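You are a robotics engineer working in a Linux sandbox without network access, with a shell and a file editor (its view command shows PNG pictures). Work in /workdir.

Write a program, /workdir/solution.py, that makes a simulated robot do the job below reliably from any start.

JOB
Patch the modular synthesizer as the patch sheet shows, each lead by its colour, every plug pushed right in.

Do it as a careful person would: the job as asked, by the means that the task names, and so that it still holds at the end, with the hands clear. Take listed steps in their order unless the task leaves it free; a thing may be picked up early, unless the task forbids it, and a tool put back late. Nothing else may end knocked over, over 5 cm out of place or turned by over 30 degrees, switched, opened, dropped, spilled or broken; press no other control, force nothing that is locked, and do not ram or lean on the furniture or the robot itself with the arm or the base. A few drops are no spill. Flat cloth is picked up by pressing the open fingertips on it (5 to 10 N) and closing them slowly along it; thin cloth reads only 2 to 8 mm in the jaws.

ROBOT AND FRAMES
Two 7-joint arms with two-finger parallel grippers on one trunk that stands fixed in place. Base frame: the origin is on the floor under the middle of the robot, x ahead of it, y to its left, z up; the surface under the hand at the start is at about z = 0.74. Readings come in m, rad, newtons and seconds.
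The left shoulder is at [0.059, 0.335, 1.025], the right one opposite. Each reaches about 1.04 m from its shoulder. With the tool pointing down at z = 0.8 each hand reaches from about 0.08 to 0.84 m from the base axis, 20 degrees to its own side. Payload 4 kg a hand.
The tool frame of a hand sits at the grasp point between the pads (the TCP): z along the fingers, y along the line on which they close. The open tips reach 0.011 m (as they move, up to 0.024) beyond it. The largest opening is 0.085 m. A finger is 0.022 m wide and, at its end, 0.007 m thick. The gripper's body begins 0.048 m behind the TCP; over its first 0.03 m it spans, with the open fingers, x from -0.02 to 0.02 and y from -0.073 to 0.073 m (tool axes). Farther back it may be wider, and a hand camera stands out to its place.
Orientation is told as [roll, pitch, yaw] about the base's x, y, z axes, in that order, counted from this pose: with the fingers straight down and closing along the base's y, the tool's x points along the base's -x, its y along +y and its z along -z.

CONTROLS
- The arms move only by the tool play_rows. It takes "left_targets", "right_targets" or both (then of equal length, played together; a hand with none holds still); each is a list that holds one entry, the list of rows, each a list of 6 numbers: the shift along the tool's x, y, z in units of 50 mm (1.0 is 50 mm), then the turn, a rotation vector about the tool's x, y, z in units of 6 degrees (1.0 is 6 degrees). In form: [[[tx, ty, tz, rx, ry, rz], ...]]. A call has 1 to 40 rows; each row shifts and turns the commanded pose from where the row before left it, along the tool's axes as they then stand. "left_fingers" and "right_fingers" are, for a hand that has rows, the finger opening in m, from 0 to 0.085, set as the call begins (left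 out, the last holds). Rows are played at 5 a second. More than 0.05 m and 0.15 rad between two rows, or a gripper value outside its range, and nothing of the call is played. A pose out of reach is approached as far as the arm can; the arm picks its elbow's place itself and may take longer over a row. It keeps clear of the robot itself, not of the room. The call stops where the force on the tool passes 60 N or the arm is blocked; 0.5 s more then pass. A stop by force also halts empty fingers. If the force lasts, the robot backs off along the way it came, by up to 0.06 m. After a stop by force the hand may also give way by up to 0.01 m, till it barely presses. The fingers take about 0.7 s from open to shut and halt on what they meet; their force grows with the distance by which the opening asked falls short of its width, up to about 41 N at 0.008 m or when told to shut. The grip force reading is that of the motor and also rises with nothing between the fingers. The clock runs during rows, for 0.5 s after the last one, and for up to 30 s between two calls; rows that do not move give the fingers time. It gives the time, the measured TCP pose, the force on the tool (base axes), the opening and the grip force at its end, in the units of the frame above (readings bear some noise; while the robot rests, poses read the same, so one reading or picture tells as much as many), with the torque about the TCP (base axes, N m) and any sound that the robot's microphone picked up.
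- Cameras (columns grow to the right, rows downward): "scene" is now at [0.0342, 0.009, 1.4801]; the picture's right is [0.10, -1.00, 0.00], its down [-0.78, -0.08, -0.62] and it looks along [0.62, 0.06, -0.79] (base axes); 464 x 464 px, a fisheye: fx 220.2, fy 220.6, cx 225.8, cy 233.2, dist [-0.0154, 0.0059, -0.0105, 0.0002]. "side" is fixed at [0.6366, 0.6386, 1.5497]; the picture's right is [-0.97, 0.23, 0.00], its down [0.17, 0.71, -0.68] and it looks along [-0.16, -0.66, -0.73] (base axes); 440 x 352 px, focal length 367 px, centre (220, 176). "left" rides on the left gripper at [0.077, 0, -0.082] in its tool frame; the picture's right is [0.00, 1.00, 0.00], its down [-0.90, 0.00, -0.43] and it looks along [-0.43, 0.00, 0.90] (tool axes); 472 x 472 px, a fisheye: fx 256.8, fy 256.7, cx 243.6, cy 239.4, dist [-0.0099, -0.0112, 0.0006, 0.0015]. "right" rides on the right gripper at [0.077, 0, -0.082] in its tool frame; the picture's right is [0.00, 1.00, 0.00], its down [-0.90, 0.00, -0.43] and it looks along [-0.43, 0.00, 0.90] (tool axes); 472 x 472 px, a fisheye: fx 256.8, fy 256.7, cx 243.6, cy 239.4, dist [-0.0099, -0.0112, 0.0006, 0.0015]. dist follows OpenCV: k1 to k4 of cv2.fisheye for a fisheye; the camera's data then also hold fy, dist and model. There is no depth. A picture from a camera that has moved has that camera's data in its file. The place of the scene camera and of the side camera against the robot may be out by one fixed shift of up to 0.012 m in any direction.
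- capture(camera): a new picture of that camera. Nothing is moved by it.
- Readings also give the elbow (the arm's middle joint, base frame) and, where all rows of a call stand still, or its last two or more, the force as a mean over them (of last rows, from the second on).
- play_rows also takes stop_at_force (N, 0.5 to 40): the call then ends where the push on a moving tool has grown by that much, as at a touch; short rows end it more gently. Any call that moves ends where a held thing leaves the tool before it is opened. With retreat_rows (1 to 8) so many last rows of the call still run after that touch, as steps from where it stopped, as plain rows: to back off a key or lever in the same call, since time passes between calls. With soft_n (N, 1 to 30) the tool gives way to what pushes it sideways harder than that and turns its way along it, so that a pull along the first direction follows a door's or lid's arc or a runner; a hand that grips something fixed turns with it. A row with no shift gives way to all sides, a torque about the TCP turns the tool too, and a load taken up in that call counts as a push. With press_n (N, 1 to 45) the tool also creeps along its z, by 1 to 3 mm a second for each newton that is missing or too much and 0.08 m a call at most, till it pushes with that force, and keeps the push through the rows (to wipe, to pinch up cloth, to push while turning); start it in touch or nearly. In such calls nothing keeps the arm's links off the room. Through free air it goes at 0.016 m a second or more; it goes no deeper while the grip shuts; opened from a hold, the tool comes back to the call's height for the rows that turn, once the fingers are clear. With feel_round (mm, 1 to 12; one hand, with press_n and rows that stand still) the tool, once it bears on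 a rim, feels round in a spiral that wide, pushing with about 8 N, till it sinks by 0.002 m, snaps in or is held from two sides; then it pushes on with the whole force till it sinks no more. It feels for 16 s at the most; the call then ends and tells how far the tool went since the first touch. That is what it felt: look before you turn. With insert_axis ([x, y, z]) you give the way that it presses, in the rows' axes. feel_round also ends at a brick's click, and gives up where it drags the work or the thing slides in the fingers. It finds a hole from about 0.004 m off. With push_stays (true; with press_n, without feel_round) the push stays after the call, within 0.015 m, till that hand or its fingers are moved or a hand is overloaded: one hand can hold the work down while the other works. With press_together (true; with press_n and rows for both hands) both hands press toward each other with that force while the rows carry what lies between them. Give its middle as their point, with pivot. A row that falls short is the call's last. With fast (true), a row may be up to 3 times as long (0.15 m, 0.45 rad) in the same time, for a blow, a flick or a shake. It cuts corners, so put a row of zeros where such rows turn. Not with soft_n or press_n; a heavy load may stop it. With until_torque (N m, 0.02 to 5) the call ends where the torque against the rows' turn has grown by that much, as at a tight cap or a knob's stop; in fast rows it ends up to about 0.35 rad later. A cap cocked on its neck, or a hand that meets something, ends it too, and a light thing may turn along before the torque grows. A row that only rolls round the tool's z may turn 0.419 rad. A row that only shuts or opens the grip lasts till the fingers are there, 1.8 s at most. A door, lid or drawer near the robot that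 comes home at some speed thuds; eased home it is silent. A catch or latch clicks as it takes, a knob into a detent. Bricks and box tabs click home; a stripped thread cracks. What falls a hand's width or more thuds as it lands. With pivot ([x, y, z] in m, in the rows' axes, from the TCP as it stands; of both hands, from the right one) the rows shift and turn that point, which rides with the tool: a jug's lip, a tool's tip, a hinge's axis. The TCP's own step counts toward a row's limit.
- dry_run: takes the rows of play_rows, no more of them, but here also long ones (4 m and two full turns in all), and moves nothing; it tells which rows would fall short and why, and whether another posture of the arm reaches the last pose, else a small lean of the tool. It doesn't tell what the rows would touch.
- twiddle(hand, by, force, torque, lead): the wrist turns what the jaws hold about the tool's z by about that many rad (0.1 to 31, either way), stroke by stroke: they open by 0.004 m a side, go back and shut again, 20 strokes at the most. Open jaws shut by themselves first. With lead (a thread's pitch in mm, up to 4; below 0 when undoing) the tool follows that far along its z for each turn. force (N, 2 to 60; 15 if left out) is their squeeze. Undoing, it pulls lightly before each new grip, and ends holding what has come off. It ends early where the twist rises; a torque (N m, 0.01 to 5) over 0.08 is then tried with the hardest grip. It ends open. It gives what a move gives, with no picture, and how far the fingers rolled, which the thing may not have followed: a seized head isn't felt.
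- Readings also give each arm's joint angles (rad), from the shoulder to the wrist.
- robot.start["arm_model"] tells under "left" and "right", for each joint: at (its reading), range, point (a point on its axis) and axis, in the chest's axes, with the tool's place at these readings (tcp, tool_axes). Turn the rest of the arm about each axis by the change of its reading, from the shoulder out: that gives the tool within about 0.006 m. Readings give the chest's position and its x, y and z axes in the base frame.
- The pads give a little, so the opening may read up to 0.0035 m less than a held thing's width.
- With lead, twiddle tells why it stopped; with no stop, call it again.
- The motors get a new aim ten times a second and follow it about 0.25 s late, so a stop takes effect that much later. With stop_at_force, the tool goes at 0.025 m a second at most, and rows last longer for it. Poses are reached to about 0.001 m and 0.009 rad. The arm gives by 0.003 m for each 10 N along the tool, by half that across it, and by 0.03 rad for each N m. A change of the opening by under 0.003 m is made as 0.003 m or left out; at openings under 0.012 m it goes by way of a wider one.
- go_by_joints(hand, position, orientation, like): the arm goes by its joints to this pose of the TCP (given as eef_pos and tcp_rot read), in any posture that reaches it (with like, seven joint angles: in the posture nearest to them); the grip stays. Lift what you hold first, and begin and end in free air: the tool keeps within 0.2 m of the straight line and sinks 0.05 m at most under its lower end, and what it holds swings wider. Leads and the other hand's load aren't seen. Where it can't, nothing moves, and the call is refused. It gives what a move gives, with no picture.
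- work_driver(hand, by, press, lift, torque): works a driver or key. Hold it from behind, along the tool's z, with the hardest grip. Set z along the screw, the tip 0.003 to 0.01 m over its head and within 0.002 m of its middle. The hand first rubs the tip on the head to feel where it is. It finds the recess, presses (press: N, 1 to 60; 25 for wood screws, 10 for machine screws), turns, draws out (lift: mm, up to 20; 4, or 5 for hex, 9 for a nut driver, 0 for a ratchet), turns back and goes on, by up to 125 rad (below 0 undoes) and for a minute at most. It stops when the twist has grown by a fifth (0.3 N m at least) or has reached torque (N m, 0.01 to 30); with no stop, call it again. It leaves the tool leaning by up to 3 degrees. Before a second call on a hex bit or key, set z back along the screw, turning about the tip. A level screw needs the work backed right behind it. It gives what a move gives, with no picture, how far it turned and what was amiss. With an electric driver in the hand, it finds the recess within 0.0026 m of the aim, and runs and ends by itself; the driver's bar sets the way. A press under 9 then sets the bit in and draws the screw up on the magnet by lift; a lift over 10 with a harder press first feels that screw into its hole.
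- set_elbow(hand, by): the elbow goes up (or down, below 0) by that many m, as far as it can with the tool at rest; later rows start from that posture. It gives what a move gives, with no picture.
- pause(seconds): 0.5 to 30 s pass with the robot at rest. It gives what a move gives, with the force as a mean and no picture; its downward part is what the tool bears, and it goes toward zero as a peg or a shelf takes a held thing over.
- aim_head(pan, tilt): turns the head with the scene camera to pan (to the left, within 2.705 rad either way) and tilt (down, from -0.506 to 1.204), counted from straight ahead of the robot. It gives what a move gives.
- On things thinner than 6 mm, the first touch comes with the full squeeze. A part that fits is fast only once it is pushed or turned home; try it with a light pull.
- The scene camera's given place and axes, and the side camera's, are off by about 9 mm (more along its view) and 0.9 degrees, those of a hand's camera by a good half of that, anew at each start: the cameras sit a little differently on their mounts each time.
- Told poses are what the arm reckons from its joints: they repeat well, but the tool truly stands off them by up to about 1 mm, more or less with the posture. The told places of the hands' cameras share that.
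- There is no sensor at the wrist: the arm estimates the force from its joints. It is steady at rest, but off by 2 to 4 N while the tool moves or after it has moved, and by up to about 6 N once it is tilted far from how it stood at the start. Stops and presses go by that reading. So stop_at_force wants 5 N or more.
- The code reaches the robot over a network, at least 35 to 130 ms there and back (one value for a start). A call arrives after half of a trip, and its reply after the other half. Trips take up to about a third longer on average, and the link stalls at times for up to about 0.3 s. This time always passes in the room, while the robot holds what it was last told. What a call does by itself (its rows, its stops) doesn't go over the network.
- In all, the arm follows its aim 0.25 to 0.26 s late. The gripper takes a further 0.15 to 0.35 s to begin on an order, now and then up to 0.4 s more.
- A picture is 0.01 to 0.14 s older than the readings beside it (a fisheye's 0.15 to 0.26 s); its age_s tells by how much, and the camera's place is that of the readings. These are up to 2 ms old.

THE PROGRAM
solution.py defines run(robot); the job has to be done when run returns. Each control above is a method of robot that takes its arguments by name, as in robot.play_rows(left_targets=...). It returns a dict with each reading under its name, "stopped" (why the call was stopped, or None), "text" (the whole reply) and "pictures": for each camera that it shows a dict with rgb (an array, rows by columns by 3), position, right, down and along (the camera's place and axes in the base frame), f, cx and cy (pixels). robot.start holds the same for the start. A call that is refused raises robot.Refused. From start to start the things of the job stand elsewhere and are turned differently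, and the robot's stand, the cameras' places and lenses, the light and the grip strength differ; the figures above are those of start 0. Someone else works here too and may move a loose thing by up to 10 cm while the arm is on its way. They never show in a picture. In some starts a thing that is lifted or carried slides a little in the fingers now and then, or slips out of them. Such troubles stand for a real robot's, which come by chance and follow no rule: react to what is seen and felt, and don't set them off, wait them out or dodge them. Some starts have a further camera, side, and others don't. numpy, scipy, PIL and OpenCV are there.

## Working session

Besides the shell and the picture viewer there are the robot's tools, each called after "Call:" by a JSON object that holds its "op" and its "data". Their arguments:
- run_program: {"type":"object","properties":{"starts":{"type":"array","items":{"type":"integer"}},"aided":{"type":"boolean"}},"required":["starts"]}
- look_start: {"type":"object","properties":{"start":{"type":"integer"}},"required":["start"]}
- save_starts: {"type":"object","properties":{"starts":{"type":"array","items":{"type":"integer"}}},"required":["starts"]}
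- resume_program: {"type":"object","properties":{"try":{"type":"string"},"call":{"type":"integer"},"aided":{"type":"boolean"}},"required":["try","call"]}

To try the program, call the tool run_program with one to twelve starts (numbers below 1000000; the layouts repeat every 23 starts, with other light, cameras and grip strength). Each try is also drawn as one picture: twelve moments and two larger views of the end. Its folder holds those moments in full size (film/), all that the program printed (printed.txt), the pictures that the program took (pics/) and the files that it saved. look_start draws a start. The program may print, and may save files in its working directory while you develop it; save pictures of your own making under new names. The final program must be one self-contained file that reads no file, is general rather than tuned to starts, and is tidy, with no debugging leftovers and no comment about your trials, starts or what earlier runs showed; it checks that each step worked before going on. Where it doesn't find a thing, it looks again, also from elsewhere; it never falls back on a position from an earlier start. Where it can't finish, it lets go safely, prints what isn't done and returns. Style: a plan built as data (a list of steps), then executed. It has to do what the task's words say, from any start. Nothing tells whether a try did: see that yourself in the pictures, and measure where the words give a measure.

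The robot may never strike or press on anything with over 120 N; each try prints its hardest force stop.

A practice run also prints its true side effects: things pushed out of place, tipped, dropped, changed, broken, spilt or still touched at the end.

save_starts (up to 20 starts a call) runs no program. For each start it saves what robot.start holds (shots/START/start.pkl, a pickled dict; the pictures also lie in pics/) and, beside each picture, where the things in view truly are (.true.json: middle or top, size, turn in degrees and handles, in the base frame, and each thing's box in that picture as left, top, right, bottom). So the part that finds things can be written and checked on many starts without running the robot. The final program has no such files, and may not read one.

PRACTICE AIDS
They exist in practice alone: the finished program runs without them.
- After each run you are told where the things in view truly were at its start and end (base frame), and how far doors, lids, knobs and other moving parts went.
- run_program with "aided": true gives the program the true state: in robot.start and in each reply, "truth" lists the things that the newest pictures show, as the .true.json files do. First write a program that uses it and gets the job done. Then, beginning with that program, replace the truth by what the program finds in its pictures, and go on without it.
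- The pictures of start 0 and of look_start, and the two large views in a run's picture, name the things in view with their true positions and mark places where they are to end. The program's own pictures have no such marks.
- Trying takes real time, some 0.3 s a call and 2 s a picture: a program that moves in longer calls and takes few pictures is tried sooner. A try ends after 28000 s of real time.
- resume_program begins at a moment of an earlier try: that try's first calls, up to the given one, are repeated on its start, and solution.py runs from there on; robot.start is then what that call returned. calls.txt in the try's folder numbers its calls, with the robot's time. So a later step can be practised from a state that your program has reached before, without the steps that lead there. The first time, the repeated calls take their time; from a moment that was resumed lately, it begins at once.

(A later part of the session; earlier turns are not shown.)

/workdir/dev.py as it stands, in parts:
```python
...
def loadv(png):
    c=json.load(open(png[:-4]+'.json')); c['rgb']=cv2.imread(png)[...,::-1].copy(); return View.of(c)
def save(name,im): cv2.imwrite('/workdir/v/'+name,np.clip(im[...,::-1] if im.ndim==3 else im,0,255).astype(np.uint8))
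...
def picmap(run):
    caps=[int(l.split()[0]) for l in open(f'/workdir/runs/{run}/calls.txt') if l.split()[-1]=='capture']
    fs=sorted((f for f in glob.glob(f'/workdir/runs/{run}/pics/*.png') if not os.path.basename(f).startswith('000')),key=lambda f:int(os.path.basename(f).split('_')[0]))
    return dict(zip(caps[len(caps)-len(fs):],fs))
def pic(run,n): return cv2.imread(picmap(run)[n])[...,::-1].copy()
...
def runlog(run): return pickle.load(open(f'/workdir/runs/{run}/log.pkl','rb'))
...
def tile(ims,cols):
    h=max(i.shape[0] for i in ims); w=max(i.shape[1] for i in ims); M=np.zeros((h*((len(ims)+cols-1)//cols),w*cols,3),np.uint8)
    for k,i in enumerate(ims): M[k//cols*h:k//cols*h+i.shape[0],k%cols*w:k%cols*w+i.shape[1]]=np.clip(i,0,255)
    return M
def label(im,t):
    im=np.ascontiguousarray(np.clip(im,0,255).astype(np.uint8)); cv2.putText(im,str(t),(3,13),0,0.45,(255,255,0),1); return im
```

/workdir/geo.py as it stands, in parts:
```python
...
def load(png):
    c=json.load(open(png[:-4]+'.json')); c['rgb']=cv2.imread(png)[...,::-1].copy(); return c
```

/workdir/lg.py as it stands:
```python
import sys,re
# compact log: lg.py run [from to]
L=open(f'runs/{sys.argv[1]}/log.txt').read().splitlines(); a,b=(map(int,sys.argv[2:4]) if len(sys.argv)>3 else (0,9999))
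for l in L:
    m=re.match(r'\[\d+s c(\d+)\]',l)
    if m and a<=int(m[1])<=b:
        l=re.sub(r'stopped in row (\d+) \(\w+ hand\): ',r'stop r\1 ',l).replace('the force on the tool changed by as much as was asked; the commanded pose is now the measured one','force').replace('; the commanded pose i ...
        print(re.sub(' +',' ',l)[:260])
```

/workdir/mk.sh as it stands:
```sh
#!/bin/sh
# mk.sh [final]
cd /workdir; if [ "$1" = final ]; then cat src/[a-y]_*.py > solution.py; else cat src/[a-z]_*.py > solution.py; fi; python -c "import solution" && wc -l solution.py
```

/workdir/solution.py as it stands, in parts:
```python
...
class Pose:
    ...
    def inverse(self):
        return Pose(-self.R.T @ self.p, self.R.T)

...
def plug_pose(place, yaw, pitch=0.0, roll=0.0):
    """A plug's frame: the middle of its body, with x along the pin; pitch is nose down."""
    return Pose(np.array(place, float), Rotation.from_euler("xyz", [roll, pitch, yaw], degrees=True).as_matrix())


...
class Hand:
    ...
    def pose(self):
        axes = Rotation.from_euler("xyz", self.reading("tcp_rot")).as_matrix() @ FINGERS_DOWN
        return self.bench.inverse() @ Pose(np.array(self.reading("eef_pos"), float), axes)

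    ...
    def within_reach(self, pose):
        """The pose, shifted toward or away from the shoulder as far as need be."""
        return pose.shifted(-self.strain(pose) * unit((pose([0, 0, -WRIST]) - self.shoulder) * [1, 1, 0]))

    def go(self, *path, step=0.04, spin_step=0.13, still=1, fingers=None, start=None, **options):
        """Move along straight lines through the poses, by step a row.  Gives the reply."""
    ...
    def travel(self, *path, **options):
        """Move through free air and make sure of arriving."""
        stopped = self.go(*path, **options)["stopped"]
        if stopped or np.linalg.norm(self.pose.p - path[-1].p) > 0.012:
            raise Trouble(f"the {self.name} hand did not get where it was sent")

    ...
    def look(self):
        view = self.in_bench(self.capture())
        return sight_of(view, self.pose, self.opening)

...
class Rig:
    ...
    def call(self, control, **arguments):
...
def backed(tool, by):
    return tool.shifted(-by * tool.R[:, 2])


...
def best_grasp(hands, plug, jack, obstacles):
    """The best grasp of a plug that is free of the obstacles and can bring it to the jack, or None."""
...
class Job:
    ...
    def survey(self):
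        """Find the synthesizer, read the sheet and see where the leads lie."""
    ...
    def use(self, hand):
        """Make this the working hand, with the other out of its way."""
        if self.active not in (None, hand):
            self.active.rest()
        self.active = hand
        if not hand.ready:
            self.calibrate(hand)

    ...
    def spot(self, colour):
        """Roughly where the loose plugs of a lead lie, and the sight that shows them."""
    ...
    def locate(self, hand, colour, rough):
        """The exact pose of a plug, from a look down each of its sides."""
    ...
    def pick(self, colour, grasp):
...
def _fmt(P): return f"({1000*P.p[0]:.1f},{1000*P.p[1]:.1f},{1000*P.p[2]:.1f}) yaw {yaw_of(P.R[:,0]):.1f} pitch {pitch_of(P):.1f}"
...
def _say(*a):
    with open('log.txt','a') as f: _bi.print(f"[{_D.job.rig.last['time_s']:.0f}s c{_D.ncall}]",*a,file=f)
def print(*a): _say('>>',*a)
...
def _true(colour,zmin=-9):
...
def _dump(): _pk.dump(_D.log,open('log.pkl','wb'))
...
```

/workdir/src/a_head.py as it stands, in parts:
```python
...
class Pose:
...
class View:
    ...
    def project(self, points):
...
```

```bash
cd /workdir && for k in 0 23 46; do echo == $k; python lg.py 018_start$k 30 999 | sed -n '/TRIAL/,$p' | grep -v -E "pop" | sed -E 's/^\[[^]]*\] //; s/play press//; s/ y-?0(\.[0-9])?//g' | cut -c1-130; done
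```

```text
== 0
TRIAL 0 0 0 held (0.4,0.0,-0.3) p-0.1
 {'heard': 'snap'} (-14.0,150.4,108.0) p0.7 [-14 3 2] TRUE (-14.5,150.3,108.0) t1
RESULT True
TRIAL 0 0 5 held (-0.5,-0.0,-0.4) p0.1
 (-22.0,150.2,110.1) p5.9 [-18 5 3] TRUE (-21.5,150.3,110.0) t6
 {'heard': 'snap'} (-15.1,150.4,108.0) p1.2 [-20 3 3] TRUE (-14.5,150.3,108.0) t1
RESULT True
TRIAL 0 0 -5 held (0.1,0.0,-0.0) p0.2
 (-21.1,150.4,105.6) p-4.5 [-16 2 3] TRUE (-21.5,150.3,106.0) t-5
 (-20.7,150.4,104.6) p-8.8 [-24 3 8] TRUE (-21.5,150.3,105.0) y1 t-8
 {'heard': 'snap'} (-14.3,150.4,108.1) p0.4 [-17 4 3] TRUE (-14.5,150.3,108.0) t1
RESULT True
TRIAL 0 0 10 held (-0.8,-0.0,-0.2) p0.4
 (-24.3,150.2,112.5) p10.8 [-17 2 4] TRUE (-23.5,150.3,112.0) t11
 (-22.4,150.2,110.3) p6.3 [-23 4 5] TRUE (-21.5,150.3,110.0) t6
 (-22.0,150.2,111.4) p16.0 [-21 4 -2] TRUE (-21.5,150.3,112.0) t9
 {'heard': 'snap'} (-14.9,150.4,105.9) p2.3 [-22 2 0] TRUE (-14.5,150.3,107.0) t-4
RESULT True
TRIAL 0 0 -10 held (-1.2,-0.0,-0.3) p-3.6
 (-24.8,150.4,103.1) p-9.8 [-16 4 2] TRUE (-24.5,150.3,104.0) t-10
 (-28.7,150.5,101.0) p-9.8 [-17 2 4] TRUE (-28.5,150.3,102.0) t-10
 (-25.1,150.3,102.9) p-9.8 [-16 1 5] TRUE (-24.5,150.3,104.0) t-10
 (-24.1,150.4,100.9) p-14.5 [-23 4 6] TRUE (-23.5,150.3,102.0) t-15
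 (-22.2,150.3,105.3) p-4.3 [-20 3 3] TRUE (-21.5,150.3,106.0) t-5
 (-19.5,150.5,102.5) p-19.2 [-29 3 14] TRUE (-21.5,150.3,105.0) y1 t-9
 (-15.4,150.3,106.9) p0.0 [-22 5 3] TRUE (-17.5,150.3,109.0) y1 t3
 {'heard': 'snap'} (-9.8,150.4,101.5) p-23.4 [-36 4 8] TRUE (-15.5,150.3,105.0) t-8
RESULT True
== 23
TRIAL 0 0 -8 held (-0.7,-0.0,0.5) p-0.1
 (-22.8,149.2,105.0) p-7.3 [-18 1 5] TRUE (-22.0,149.1,105.0) t-8
 (-22.3,149.3,103.0) p-11.9 [-24 -1 7] TRUE (-22.0,149.1,103.0) y1 t-12
 (-19.4,149.4,107.1) p-2.1 [-19 2 5] TRUE (-19.0,149.1,107.0) y1 t-2
 (-16.5,149.3,104.9) p-17.1 [-26 2 14] TRUE (-19.0,149.1,106.0) y1 t-5
 {'heard': 'snap'} (-11.1,149.8,108.2) p2.7 [-19 5 4] TRUE (-14.0,149.1,110.0) t6
RESULT True
TRIAL 0 0 8 held (-3.7,-0.0,2.2) p3.0
 (-22.3,149.7,111.6) p8.9 [-18 1 4] TRUE (-23.0,149.1,112.0) t9
 (-20.2,149.7,109.5) p4.2 [-20 0 4] TRUE (-20.0,149.1,110.0) t5
 (-18.9,149.9,110.3) p14.0 [-21 2 -1] TRUE (-20.0,149.1,111.0) t7
 {'heard': 'snap'} (-13.8,149.7,105.5) p0.1 [-25 3 0] TRUE (-15.0,149.1,106.0) t-7
RESULT True
TRIAL 0 -3 0 held (-4.3,-0.0,2.0) p-0.8
 (-27.3,149.4,103.0) p1.4 [-17 1 1] TRUE (-28.0,149.1,103.0) t2
 (-27.4,149.9,101.7) p0.9 [-18 1 4] TRUE (-28.0,149.1,102.0) t1
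 {'heard': 'snap'} (-14.5,149.5,108.6) p0.9 [-15 3 2] TRUE (-15.0,149.1,108.0) t1
RESULT True
TRIAL 0 4.5 0 held (-4.6,-0.0,2.1) p0.1
 (-28.3,149.8,112.0) p0.9 [-18 2 5] TRUE (-28.0,149.1,112.0) t1
 {'heard': 'snap'} (-14.9,149.6,108.3) p1.2 [-17 4 2] TRUE (-15.0,149.1,108.0) t1
RESULT True
TRIAL 0 -6 -6 held (-4.7,-0.0,1.3) p0.0
 (-27.8,149.5,98.6) p-5.4 [-16 1 1] TRUE (-28.0,149.1,100.0) t-6
 (-27.8,149.9,95.2) p-4.9 [-16 1 2] TRUE (-28.0,149.1,96.0) t-5
 (-28.2,149.6,101.6) p-5.2 [-17 1 3] TRUE (-28.0,149.1,102.0) t-5
 (-27.6,149.8,93.0) p-5.1 [-16 1 2] TRUE (-28.0,149.1,94.0) t-5
 (-21.1,149.6,105.0) p-5.2 [-16 1 2] TRUE (-21.0,149.1,106.0) t-5
 (-20.7,149.6,103.5) p-9.7 [-23 1 7] TRUE (-21.0,149.1,105.0) t-8
 {'heard': 'snap'} (-15.0,149.9,107.5) p-0.2 [-21 3 3] TRUE (-15.0,149.1,108.0) t1
RESULT True
== 46
TRIAL 0 1.5 4 held (0.5,0.0,0.2) p0.2
 (-20.8,150.5,110.0) p4.9 [-16 1 2] TRUE (-20.7,150.5,110.0) t5
 {'heard': 'snap'} (-13.9,150.1,108.0) p0.5 [-21 -2 3] TRUE (-13.7,150.5,108.0) t0
RESULT True
TRIAL 0 -1.5 -4 held (0.8,0.0,-0.2) p0.2
 (-20.6,150.0,105.6) p-3.4 [-17 0 6] TRUE (-20.7,150.5,106.0) t-4
 (-19.8,150.1,104.3) p-7.9 [-25 0 10] TRUE (-20.7,150.5,105.0) t-8
 {'heard': 'snap'} (-13.2,150.3,107.4) p1.2 [-19 0 7] TRUE (-13.7,150.5,108.0) t1
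RESULT True
TRIAL 0 0 14 held (0.1,0.0,0.9) p-0.5
 (-23.2,150.0,115.5) p15.3 [-18 2 4] TRUE (-23.7,150.5,114.0) t16
 (-22.8,150.3,113.1) p10.6 [-23 2 7] TRUE (-22.7,150.5,112.0) t11
 (-21.9,150.1,115.9) p20.0 [-21 2 3] TRUE (-22.7,150.5,115.0) t18
 (-18.0,150.2,109.6) p5.9 [-23 0 3] TRUE (-18.7,150.5,109.0) t3
 (-15.7,150.2,110.8) p25.7 [-24 2 -4] TRUE (-18.7,150.5,110.0) t5
 {'heard': 'snap'} (-9.9,150.5,106.6) p2.2 [-26 1 2] TRUE (-14.7,150.5,105.0) t-7
RESULT True
TRIAL 0 0 -14 held (-4.3,-0.0,-1.3) p-2.6
 (-24.2,150.4,101.5) p-13.2 [-16 -3 5] TRUE (-23.7,150.5,102.0) t-13
 (-22.5,150.3,98.6) p-18.0 [-24 -2 8] TRUE (-22.7,150.5,100.0) t-20
 (-23.0,150.2,103.1) p-7.9 [-20 -1 6] TRUE (-23.7,150.5,104.0) t-10
 (-15.2,149.9,96.9) p-22.6 [-21 -2 7] TRUE (-21.7,150.5,100.0) y1 t-21
 (-14.9,150.3,101.2) p-2.3 [-20 0 2] TRUE (-20.7,150.5,106.0) t-5
 (-11.3,150.4,98.4) p-26.8 [-32 1 7] TRUE (-20.7,150.5,105.0) t-8
RESULT False
TRIAL 3 0 0 held (-9.8,0.0,8.7) p21.2
 (-20.4,150.4,108.0) p0.7 [-16 -6 7] TRUE (-20.7,150.5,108.0) t0
 (-20.3,150.1,106.2) p-3.8 [-25 -3 10] TRUE (-20.7,150.5,106.0) t-4
 (-20.6,150.1,109.2) p5.7 [-12 -6 1] TRUE (-20.7,150.5,109.0) y1 t2
 (-19.9,150.3,104.2) p-8.4 [-25 -5 8] TRUE (-20.7,150.5,105.0) t-7
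 (-20.2,150.1,111.0) p11.2 [-22 -4 0] TRUE (-20.7,150.5,111.0) t8
 (-19.5,150.5,102.7) p-13.2 [-29 -4 6] TRUE (-20.7,150.5,105.0) t-8
RESULT False
```

```bash
cd /workdir && python - <<'E'
import pickle
s=pickle.load(open('shots/0/start.pkl','rb'))
print([j['range'] for j in s['arm_model']['left']['joints']] if 'joints' in s['arm_model']['left'] else s['arm_model']['left'])
E
cat > exp1.py <<'E'

import os
def run(robot):
    k=int(os.getcwd().split('start')[-1])//23
    job=Job(robot); job.survey()
    hand=job.hands[1]; job.use(hand)
    plugs=job.spot('blue'); rough=min(plugs[:2],key=lambda p:p.pose.p[1]).pose
    grasp=best_grasp([hand],job.locate(hand,'blue',rough),10,job.obstacles)
    job.pick('blue',grasp); inv=grasp.held.inverse(); hand.travel(backed(grasp.tool,0.05))
    y2=-0.19
    def to(*ps,**o):
        hand.go(*[hand.within_reach(plug_pose(p[:3],*(p[3:] or [0.0]))@inv) for p in ps],**o); return _fmt(hand.pose@grasp.held).split(' yaw')[0]+' '+[x for x in _true('blue')[8:].split(' | ') if np.linalg.norm(np.array(eval(x.split(' yaw')[0]))/1000-(hand.pose@grasp.held).p)>0.015][0]
    T=[[(-0.07,0.0,0.09),(-0.07,0.06,0.09),(-0.07,0.10,0.09),(-0.07,-0.10,0.09),(-0.07,0.14,0.09)],
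       [(-0.11,0.0,0.09),(-0.11,0.06,0.09),(-0.11,0.10,0.09),(-0.11,-0.10,0.09),(-0.11,0.14,0.09)],
       [(-0.07,0.0,0.15),(-0.07,0.06,0.15),(-0.07,0.10,0.15),(-0.07,-0.10,0.15),(-0.07,0.14,0.15)]][k%3]
    for xt,d,back in T:
        _say('TRIAL',xt,d,back)
        hand.go(hand.within_reach(plug_pose([-0.08,y2,0.25],0)@inv),hand.within_reach(plug_pose([xt+0.083,y2,0.39],0)@inv),step=0.03,still=5); hand.look()
        _say(' A',to((xt+0.083,y2,0.39)))
        _say(' B',to((xt+0.02,y2,0.32),step=0.02))
        _say(' C',to((xt-back+0.04,y2,0.2),step=0.02)); hand.look()
        _say(' D',to((xt-back,y2+d/2,0.14),step=0.02))
        _say(' E',to((-0.05,y2+d,0.14),step=0.02))
        _say(' F',to((-0.032,y2+d,0.108),step=0.02,still=4)); job.rig.call('capture',camera='scene')
    _dump()
E
./mk.sh && cat exp1.py >> solution.py
```

```text
{'at': [-0.17837, 0.23998, -0.73234, 1.37672, 0.15935, 1.58424, 2.60386], 'range': [[-3.05433, 3.05433], [-2.19911, 2.19911], [-3.05433, 3.05433], [0.03491, 2.53073], [-3.05433, 3.05433], [-2.04204, 2.04204], [-3.05433, 3.05433]], 'point': [[0.06, 0.33, -0.1284], [0.059, 0.3353, 0.0], [0.1071, 0.3504, 0.2043], [0.1531, 0.3539, 0.4097], [0.3289, 0.2419, 0.4136], [0.4198, 0.1875, 0.4151], [0.4198, 0.1873, 0.2476]], 'axis': [[0.0, 0.0, -1.0], [-0.1775, 0.9841, 0.0], [0.234, 0.0422, 0.9713], [0.5071, 0.8471, -0.159], [0.859, -0.5117, 0.0139], [0.5118, 0.8591, -0.0004], [0.0003, -0.0006, -1.0]], 'slides': [False, False, False, False, False, False, False], 'tcp': [0.4198, 0.1872, 0.1056], 'tool_axes': [[-1.0, -0.0005, -0.0003], [-0.0005, 1.0, -0.0006], [0.0003, -0.0006, -1.0]]}
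1053 solution.py
```

Call:
{"op": "run_program", "data": {"starts": [0,23,46], "aided": true}}

```text
start 0: the program ran to its end; ended at 154 s after 89 calls; force stops 0; side effects: patch blue b is still touched; picture: runs/019_start0/film.png
truly, at the start (base frame, m): yellow patch lead middle [0.436, 0.32, 0.742]; yellow patch plug middle [0.546, 0.339, 0.746], turned -94.0 degrees; yellow patch plug middle [0.541, 0.285, 0.746], turned -94.0 degrees; green patch lead middle [0.528, 0.168, 0.743]; green patch plug middle [0.632, 0.206, 0.746], turned -84.0 degrees; green patch plug middle [0.638, 0.153, 0.746], turned -84.0 degrees; red patch lead middle [0.468, 0.091, 0.743]; red patch plug middle [0.579, 0.095, 0.746], turned -101.0 degrees; red patch plug middle [0.568, 0.043, 0.746], turned -103.0 degrees; white patch lead middle [0.557, 0.026, 0.744]; white patch plug middle [0.659, 0.082, 0.746], turned -74.0 degrees; white patch plug middle [0.661, 0.028, 0.746], turned -73.0 degrees; blue patch lead middle [0.558, -0.048, 0.744]; blue patch plug middle [0.661, -0.032, 0.746], turned -96.0 degrees; blue patch plug middle [0.668, -0.085, 0.746], turned -97.0 degrees; orange patch lead middle [0.591, -0.342, 0.743]
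truly, at the end (base frame, m): yellow patch lead middle [0.436, 0.32, 0.742]; yellow patch plug middle [0.546, 0.339, 0.746], turned -94.0 degrees; yellow patch plug middle [0.541, 0.285, 0.746], turned -94.0 degrees; green patch lead middle [0.528, 0.168, 0.743]; green patch plug middle [0.632, 0.206, 0.746], turned -84.0 degrees; green patch plug middle [0.638, 0.153, 0.746], turned -84.0 degrees; red patch lead middle [0.468, 0.091, 0.743]; red patch plug middle [0.579, 0.095, 0.746], turned -101.0 degrees; red patch plug middle [0.568, 0.043, 0.746], turned -103.0 degrees; white patch lead middle [0.543, -0.007, 0.743]; white patch plug middle [0.66, 0.082, 0.746], turned -75.0 degrees; white patch plug middle [0.582, -0.161, 0.746], turned -160.0 degrees; blue patch lead middle [0.566, -0.057, 0.783]; blue patch plug middle [0.63, -0.157, 0.746], turned -138.0 degrees; blue patch plug middle [0.672, -0.03, 0.848], turned -90.0 degrees; orange patch lead middle [0.591, -0.342, 0.743]

start 23: the program ran to its end; ended at 160 s after 89 calls; force stops 0; side effects: patch blue b is still touched; picture: runs/019_start23/film.png
truly, at the start (base frame, m): yellow patch lead middle [0.436, 0.32, 0.742]; yellow patch plug middle [0.546, 0.339, 0.746], turned -94.0 degrees; yellow patch plug middle [0.541, 0.285, 0.746], turned -94.0 degrees; green patch lead middle [0.528, 0.168, 0.743]; green patch plug middle [0.632, 0.206, 0.746], turned -84.0 degrees; green patch plug middle [0.638, 0.153, 0.746], turned -84.0 degrees; red patch lead middle [0.468, 0.091, 0.743]; red patch plug middle [0.579, 0.095, 0.746], turned -101.0 degrees; red patch plug middle [0.568, 0.043, 0.746], turned -103.0 degrees; white patch lead middle [0.557, 0.026,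 0.744]; white patch plug middle [0.659, 0.082, 0.746], turned -74.0 degrees; white patch plug middle [0.661, 0.028, 0.746], turned -73.0 degrees; blue patch lead middle [0.558, -0.048, 0.744]; blue patch plug middle [0.661, -0.032, 0.746], turned -96.0 degrees; blue patch plug middle [0.668, -0.085, 0.746], turned -97.0 degrees; orange patch lead middle [0.591, -0.342, 0.743]
truly, at the end (base frame, m): yellow patch lead middle [0.436, 0.32, 0.742]; yellow patch plug middle [0.546, 0.339, 0.746], turned -94.0 degrees; yellow patch plug middle [0.541, 0.285, 0.746], turned -94.0 degrees; green patch lead middle [0.528, 0.168, 0.743]; green patch plug middle [0.632, 0.206, 0.746], turned -84.0 degrees; green patch plug middle [0.638, 0.153, 0.746], turned -84.0 degrees; red patch lead middle [0.468, 0.091, 0.743]; red patch plug middle [0.579, 0.095, 0.746], turned -101.0 degrees; red patch plug middle [0.568, 0.043, 0.746], turned -103.0 degrees; white patch lead middle [0.536, -0.007, 0.743]; white patch plug middle [0.66, 0.082, 0.746], turned -75.0 degrees; white patch plug middle [0.548, -0.169, 0.746], turned -171.0 degrees; blue patch lead middle [0.562, -0.047, 0.784]; blue patch plug middle [0.595, -0.161, 0.746], turned -162.0 degrees; blue patch plug middle [0.673, -0.03, 0.848], turned -90.0 degrees; orange patch lead middle [0.591, -0.342, 0.743]

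start 46: the program ran to its end; ended at 162 s after 89 calls; force stops 0; side effects: patch blue b is still touched; picture: runs/019_start46/film.png
truly, at the start (base frame, m): yellow patch lead middle [0.436, 0.32, 0.742]; yellow patch plug middle [0.546, 0.339, 0.746], turned -94.0 degrees; yellow patch plug middle [0.541, 0.285, 0.746], turned -94.0 degrees; green patch lead middle [0.528, 0.168, 0.743]; green patch plug middle [0.632, 0.206, 0.746], turned -84.0 degrees; green patch plug middle [0.638, 0.153, 0.746], turned -84.0 degrees; red patch lead middle [0.468, 0.091, 0.743]; red patch plug middle [0.579, 0.095, 0.746], turned -101.0 degrees; red patch plug middle [0.568, 0.043, 0.746], turned -103.0 degrees; white patch lead middle [0.557, 0.026, 0.744]; white patch plug middle [0.659, 0.082, 0.746], turned -74.0 degrees; white patch plug middle [0.661, 0.028, 0.746], turned -73.0 degrees; blue patch lead middle [0.558, -0.048, 0.744]; blue patch plug middle [0.661, -0.032, 0.746], turned -96.0 degrees; blue patch plug middle [0.668, -0.085, 0.746], turned -97.0 degrees; orange patch lead middle [0.591, -0.342, 0.743]
truly, at the end (base frame, m): yellow patch lead middle [0.436, 0.32, 0.742]; yellow patch plug middle [0.546, 0.339, 0.746], turned -94.0 degrees; yellow patch plug middle [0.541, 0.285, 0.746], turned -94.0 degrees; green patch lead middle [0.528, 0.168, 0.743]; green patch plug middle [0.632, 0.206, 0.746], turned -84.0 degrees; green patch plug middle [0.638, 0.153, 0.746], turned -84.0 degrees; red patch lead middle [0.468, 0.091, 0.743]; red patch plug middle [0.579, 0.095, 0.746], turned -101.0 degrees; red patch plug middle [0.568, 0.043, 0.746], turned -103.0 degrees; white patch lead middle [0.548, -0.007, 0.743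]; white patch plug middle [0.66, 0.082, 0.746], turned -76.0 degrees; white patch plug middle [0.601, -0.153, 0.746], turned -153.0 degrees; blue patch lead middle [0.568, -0.074, 0.779]; blue patch plug middle [0.618, -0.192, 0.748], turned -73.0 degrees; blue patch plug middle [0.673, -0.029, 0.844], turned -90.0 degrees; orange patch lead middle [0.591, -0.342, 0.743]
```

```bash
cd /workdir && for k in 0 23 46; do echo == $k; python lg.py 019_start$k 30 999 | sed -n '/TRIAL/,$p' | sed -E 's/^\[[^]]*\] //; s/\.[0-9]([,)])/\1/g' | cut -c1-130; done
```

```text
== 0
TRIAL -0.07 0.0 0.09
A (13,-189,389) (-76,-153,51) y152 t84
B (-50,-190,320) (-81,-128,21) y145 t51
C (-120,-190,200) (-92,-131,7) y113 t3
D (-159,-190,139) (-92,-131,7) y113 t3
E (-49,-189,140) (-93,-130,7) y34 t2
F (-32,-189,108) (-93,-128,9) y25 t2
TRIAL -0.07 0.06 0.09
A (12,-190,389) (-46,-191,47) y164 t87
B (-49,-190,320) (-62,-188,20) y161 t49
C (-120,-189,200) (-73,-190,8) y126 t8
D (-160,-159,140) (-75,-192,8) y75 t9
E (-49,-129,140) (-69,-187,6) y-15 t0
F (-32,-130,108) (-68,-187,6) y-16 t0
TRIAL -0.07 0.1 0.09
A (13,-189,389) (-50,-175,48) y163 t87
B (-50,-190,320) (-65,-178,20) y162 t50
C (-119,-190,200) (-76,-182,8) y105 t9
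D (-160,-139,139) (-76,-181,8) y83 t9
E (-50,-89,139) (-69,-174,6) y-12 t0
F (-32,-90,108) (-68,-172,6) y-54 t0
TRIAL -0.07 -0.1 0.09
A (12,-190,389) (-48,-180,47) y163 t87
B (-49,-189,320) (-64,-180,20) y162 t49
C (-119,-190,200) (-75,-184,8) y112 t9
D (-160,-239,139) (-76,-183,8) y53 t9
E (-49,-290,140) (-77,-172,10) y38 t7
F (-31,-288,108) (-78,-169,10) y38 t7
TRIAL -0.07 0.14 0.09
A (13,-189,390) (-47,-184,47) y164 t87
B (-50,-190,320) (-63,-184,20) y161 t49
C (-120,-189,200) (-74,-187,8) y117 t9
D (-159,-120,139) (-75,-187,8) y77 t9
E (-50,-49,140) (-71,-179,6) y75 t0
F (-32,-49,108) (-72,-174,6) y-48 t0
== 23
TRIAL -0.11 0.0 0.09
A (-27,-190,389) (-103,-135,54) y148 t81
B (-89,-189,320) (-97,-171,20) y153 t49
C (-160,-189,199) (-108,-174,8) y95 t8
D (-199,-189,140) (-108,-174,8) y83 t8
E (-50,-190,139) (-100,-168,7) y10 t2
F (-31,-189,108) (-100,-168,8) y5 t2
TRIAL -0.11 0.06 0.09
A (-27,-189,390) (-94,-179,48) y163 t88
B (-89,-190,320) (-108,-179,20) y160 t50
C (-161,-189,200) (-118,-183,8) y104 t10
D (-200,-160,139) (-120,-186,9) y54 t10
E (-49,-130,139) (-96,-186,6) y-79 t0
F (-32,-129,108) (-94,-189,6) y-75 t0
TRIAL -0.11 0.1 0.09
A (-27,-189,390) (-92,-170,49) y162 t86
B (-89,-190,319) (-106,-174,20) y161 t50
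C (-160,-190,200) (-117,-178,8) y94 t10
D (-200,-140,139) (-117,-179,8) y72 t10
E (-49,-89,139) (-103,-180,6) y-94 t0
F (-31,-90,107) (-104,-180,6) y-77 t0
TRIAL -0.11 -0.1 0.09
A (-27,-189,390) (-87,-172,49) y161 t86
B (-89,-189,320) (-103,-175,20) y160 t49
C (-160,-190,199) (-114,-179,8) y97 t9
D (-199,-239,140) (-115,-179,8) y59 t9
E (-49,-290,141) (-110,-168,9) y49 t6
F (-32,-289,107) (-110,-165,10) y48 t7
TRIAL -0.11 0.14 0.09
A (-27,-189,390) (-87,-183,47) y163 t87
B (-90,-191,319) (-103,-182,20) y160 t49
C (-160,-189,200) (-113,-186,8) y110 t9
D (-200,-119,139) (-114,-186,8) y76 t9
E (-49,-50,140) (-106,-178,6) y-80 t0
F (-31,-50,107) (-107,-178,6) y-71 t0
== 46
TRIAL -0.07 0.0 0.15
A (12,-190,390) (-77,-176,51) y156 t87
B (-49,-190,319) (-84,-124,21) y148 t51
C (-180,-188,200) (-100,-126,7) y107 t6
D (-219,-190,140) (-100,-126,7) y108 t6
E (-49,-190,139) (-100,-126,7) y107 t6
F (-32,-190,108) (-100,-126,7) y107 t6
TRIAL -0.07 0.06 0.15
A (13,-189,389) (-43,-190,47) y164 t86
B (-50,-189,320) (-60,-187,20) y161 t49
C (-180,-191,200) (-71,-189,9) y142 t11
D (-219,-159,139) (-71,-190,9) y131 t12
E (-49,-130,139) (-70,-202,9) y15 t10
F (-32,-130,108) (-69,-203,8) y-63 t0
TRIAL -0.07 0.1 0.15
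A (13,-190,390) (-46,-168,46) y163 t85
B (-49,-190,320) (-61,-173,20) y164 t48
C (-179,-189,199) (-71,-176,10) y117 t17
D (-219,-139,140) (-73,-172,9) y80 t15
E (-49,-89,139) (-69,-169,6) y-20 t0
F (-32,-90,108) (-69,-168,6) y-24 t0
TRIAL -0.07 -0.1 0.15
A (13,-190,389) (-45,-178,41) y164 t86
B (-50,-189,320) (-60,-180,19) y164 t45
C (-179,-189,199) (-69,-185,9) y95 t15
D (-220,-239,139) (-71,-189,8) y72 t9
E (-50,-290,139) (-66,-184,9) y24 t2
F (-32,-289,108) (-64,-187,8) y25 t0
TRIAL -0.07 0.14 0.15
A (13,-190,389) (-42,-177,35) y164 t86
B (-50,-189,320) (-58,-180,18) y165 t42
C (-179,-190,200) (-66,-184,9) y93 t15
D (-220,-120,139) (-67,-190,8) y94 t10
E (-50,-49,140) (-82,-212,8) y34 t11
F (-31,-49,107) (-85,-212,8) y17 t10
```

```bash
cd /workdir && cat > t8.py <<'E'
from dev import *
ims=[]
for run in ['019_start%d'%k for k in (0,23,46)]:
    B=Pose(*runlog(run)[-1]['bench']) if runlog(run)[-1]['kind']=='sight' else None
    for n,f in picmap(run).items():
        if 'scene' in f:
            v=loadv(f); c=v.project(B([-0.1,-0.17,0.02])).astype(int)
            ims.append(label(cv2.resize(v.rgb[c[1]-45:c[1]+45,c[0]-50:c[0]+50]*1.4,None,fx=2.8,fy=2.8,interpolation=cv2.INTER_CUBIC),n))
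save('a.png',tile(ims,5))
run='019_start0'
save('b.png',tile([label(cv2.resize(pic(run,e['n'])[::-1,::-1]*1.3,None,fx=.75,fy=.75),e['n']) for e in runlog(run) if e['kind']=='sight'][3:11],4))
E
python t8.py
```

```text
(no output)
```

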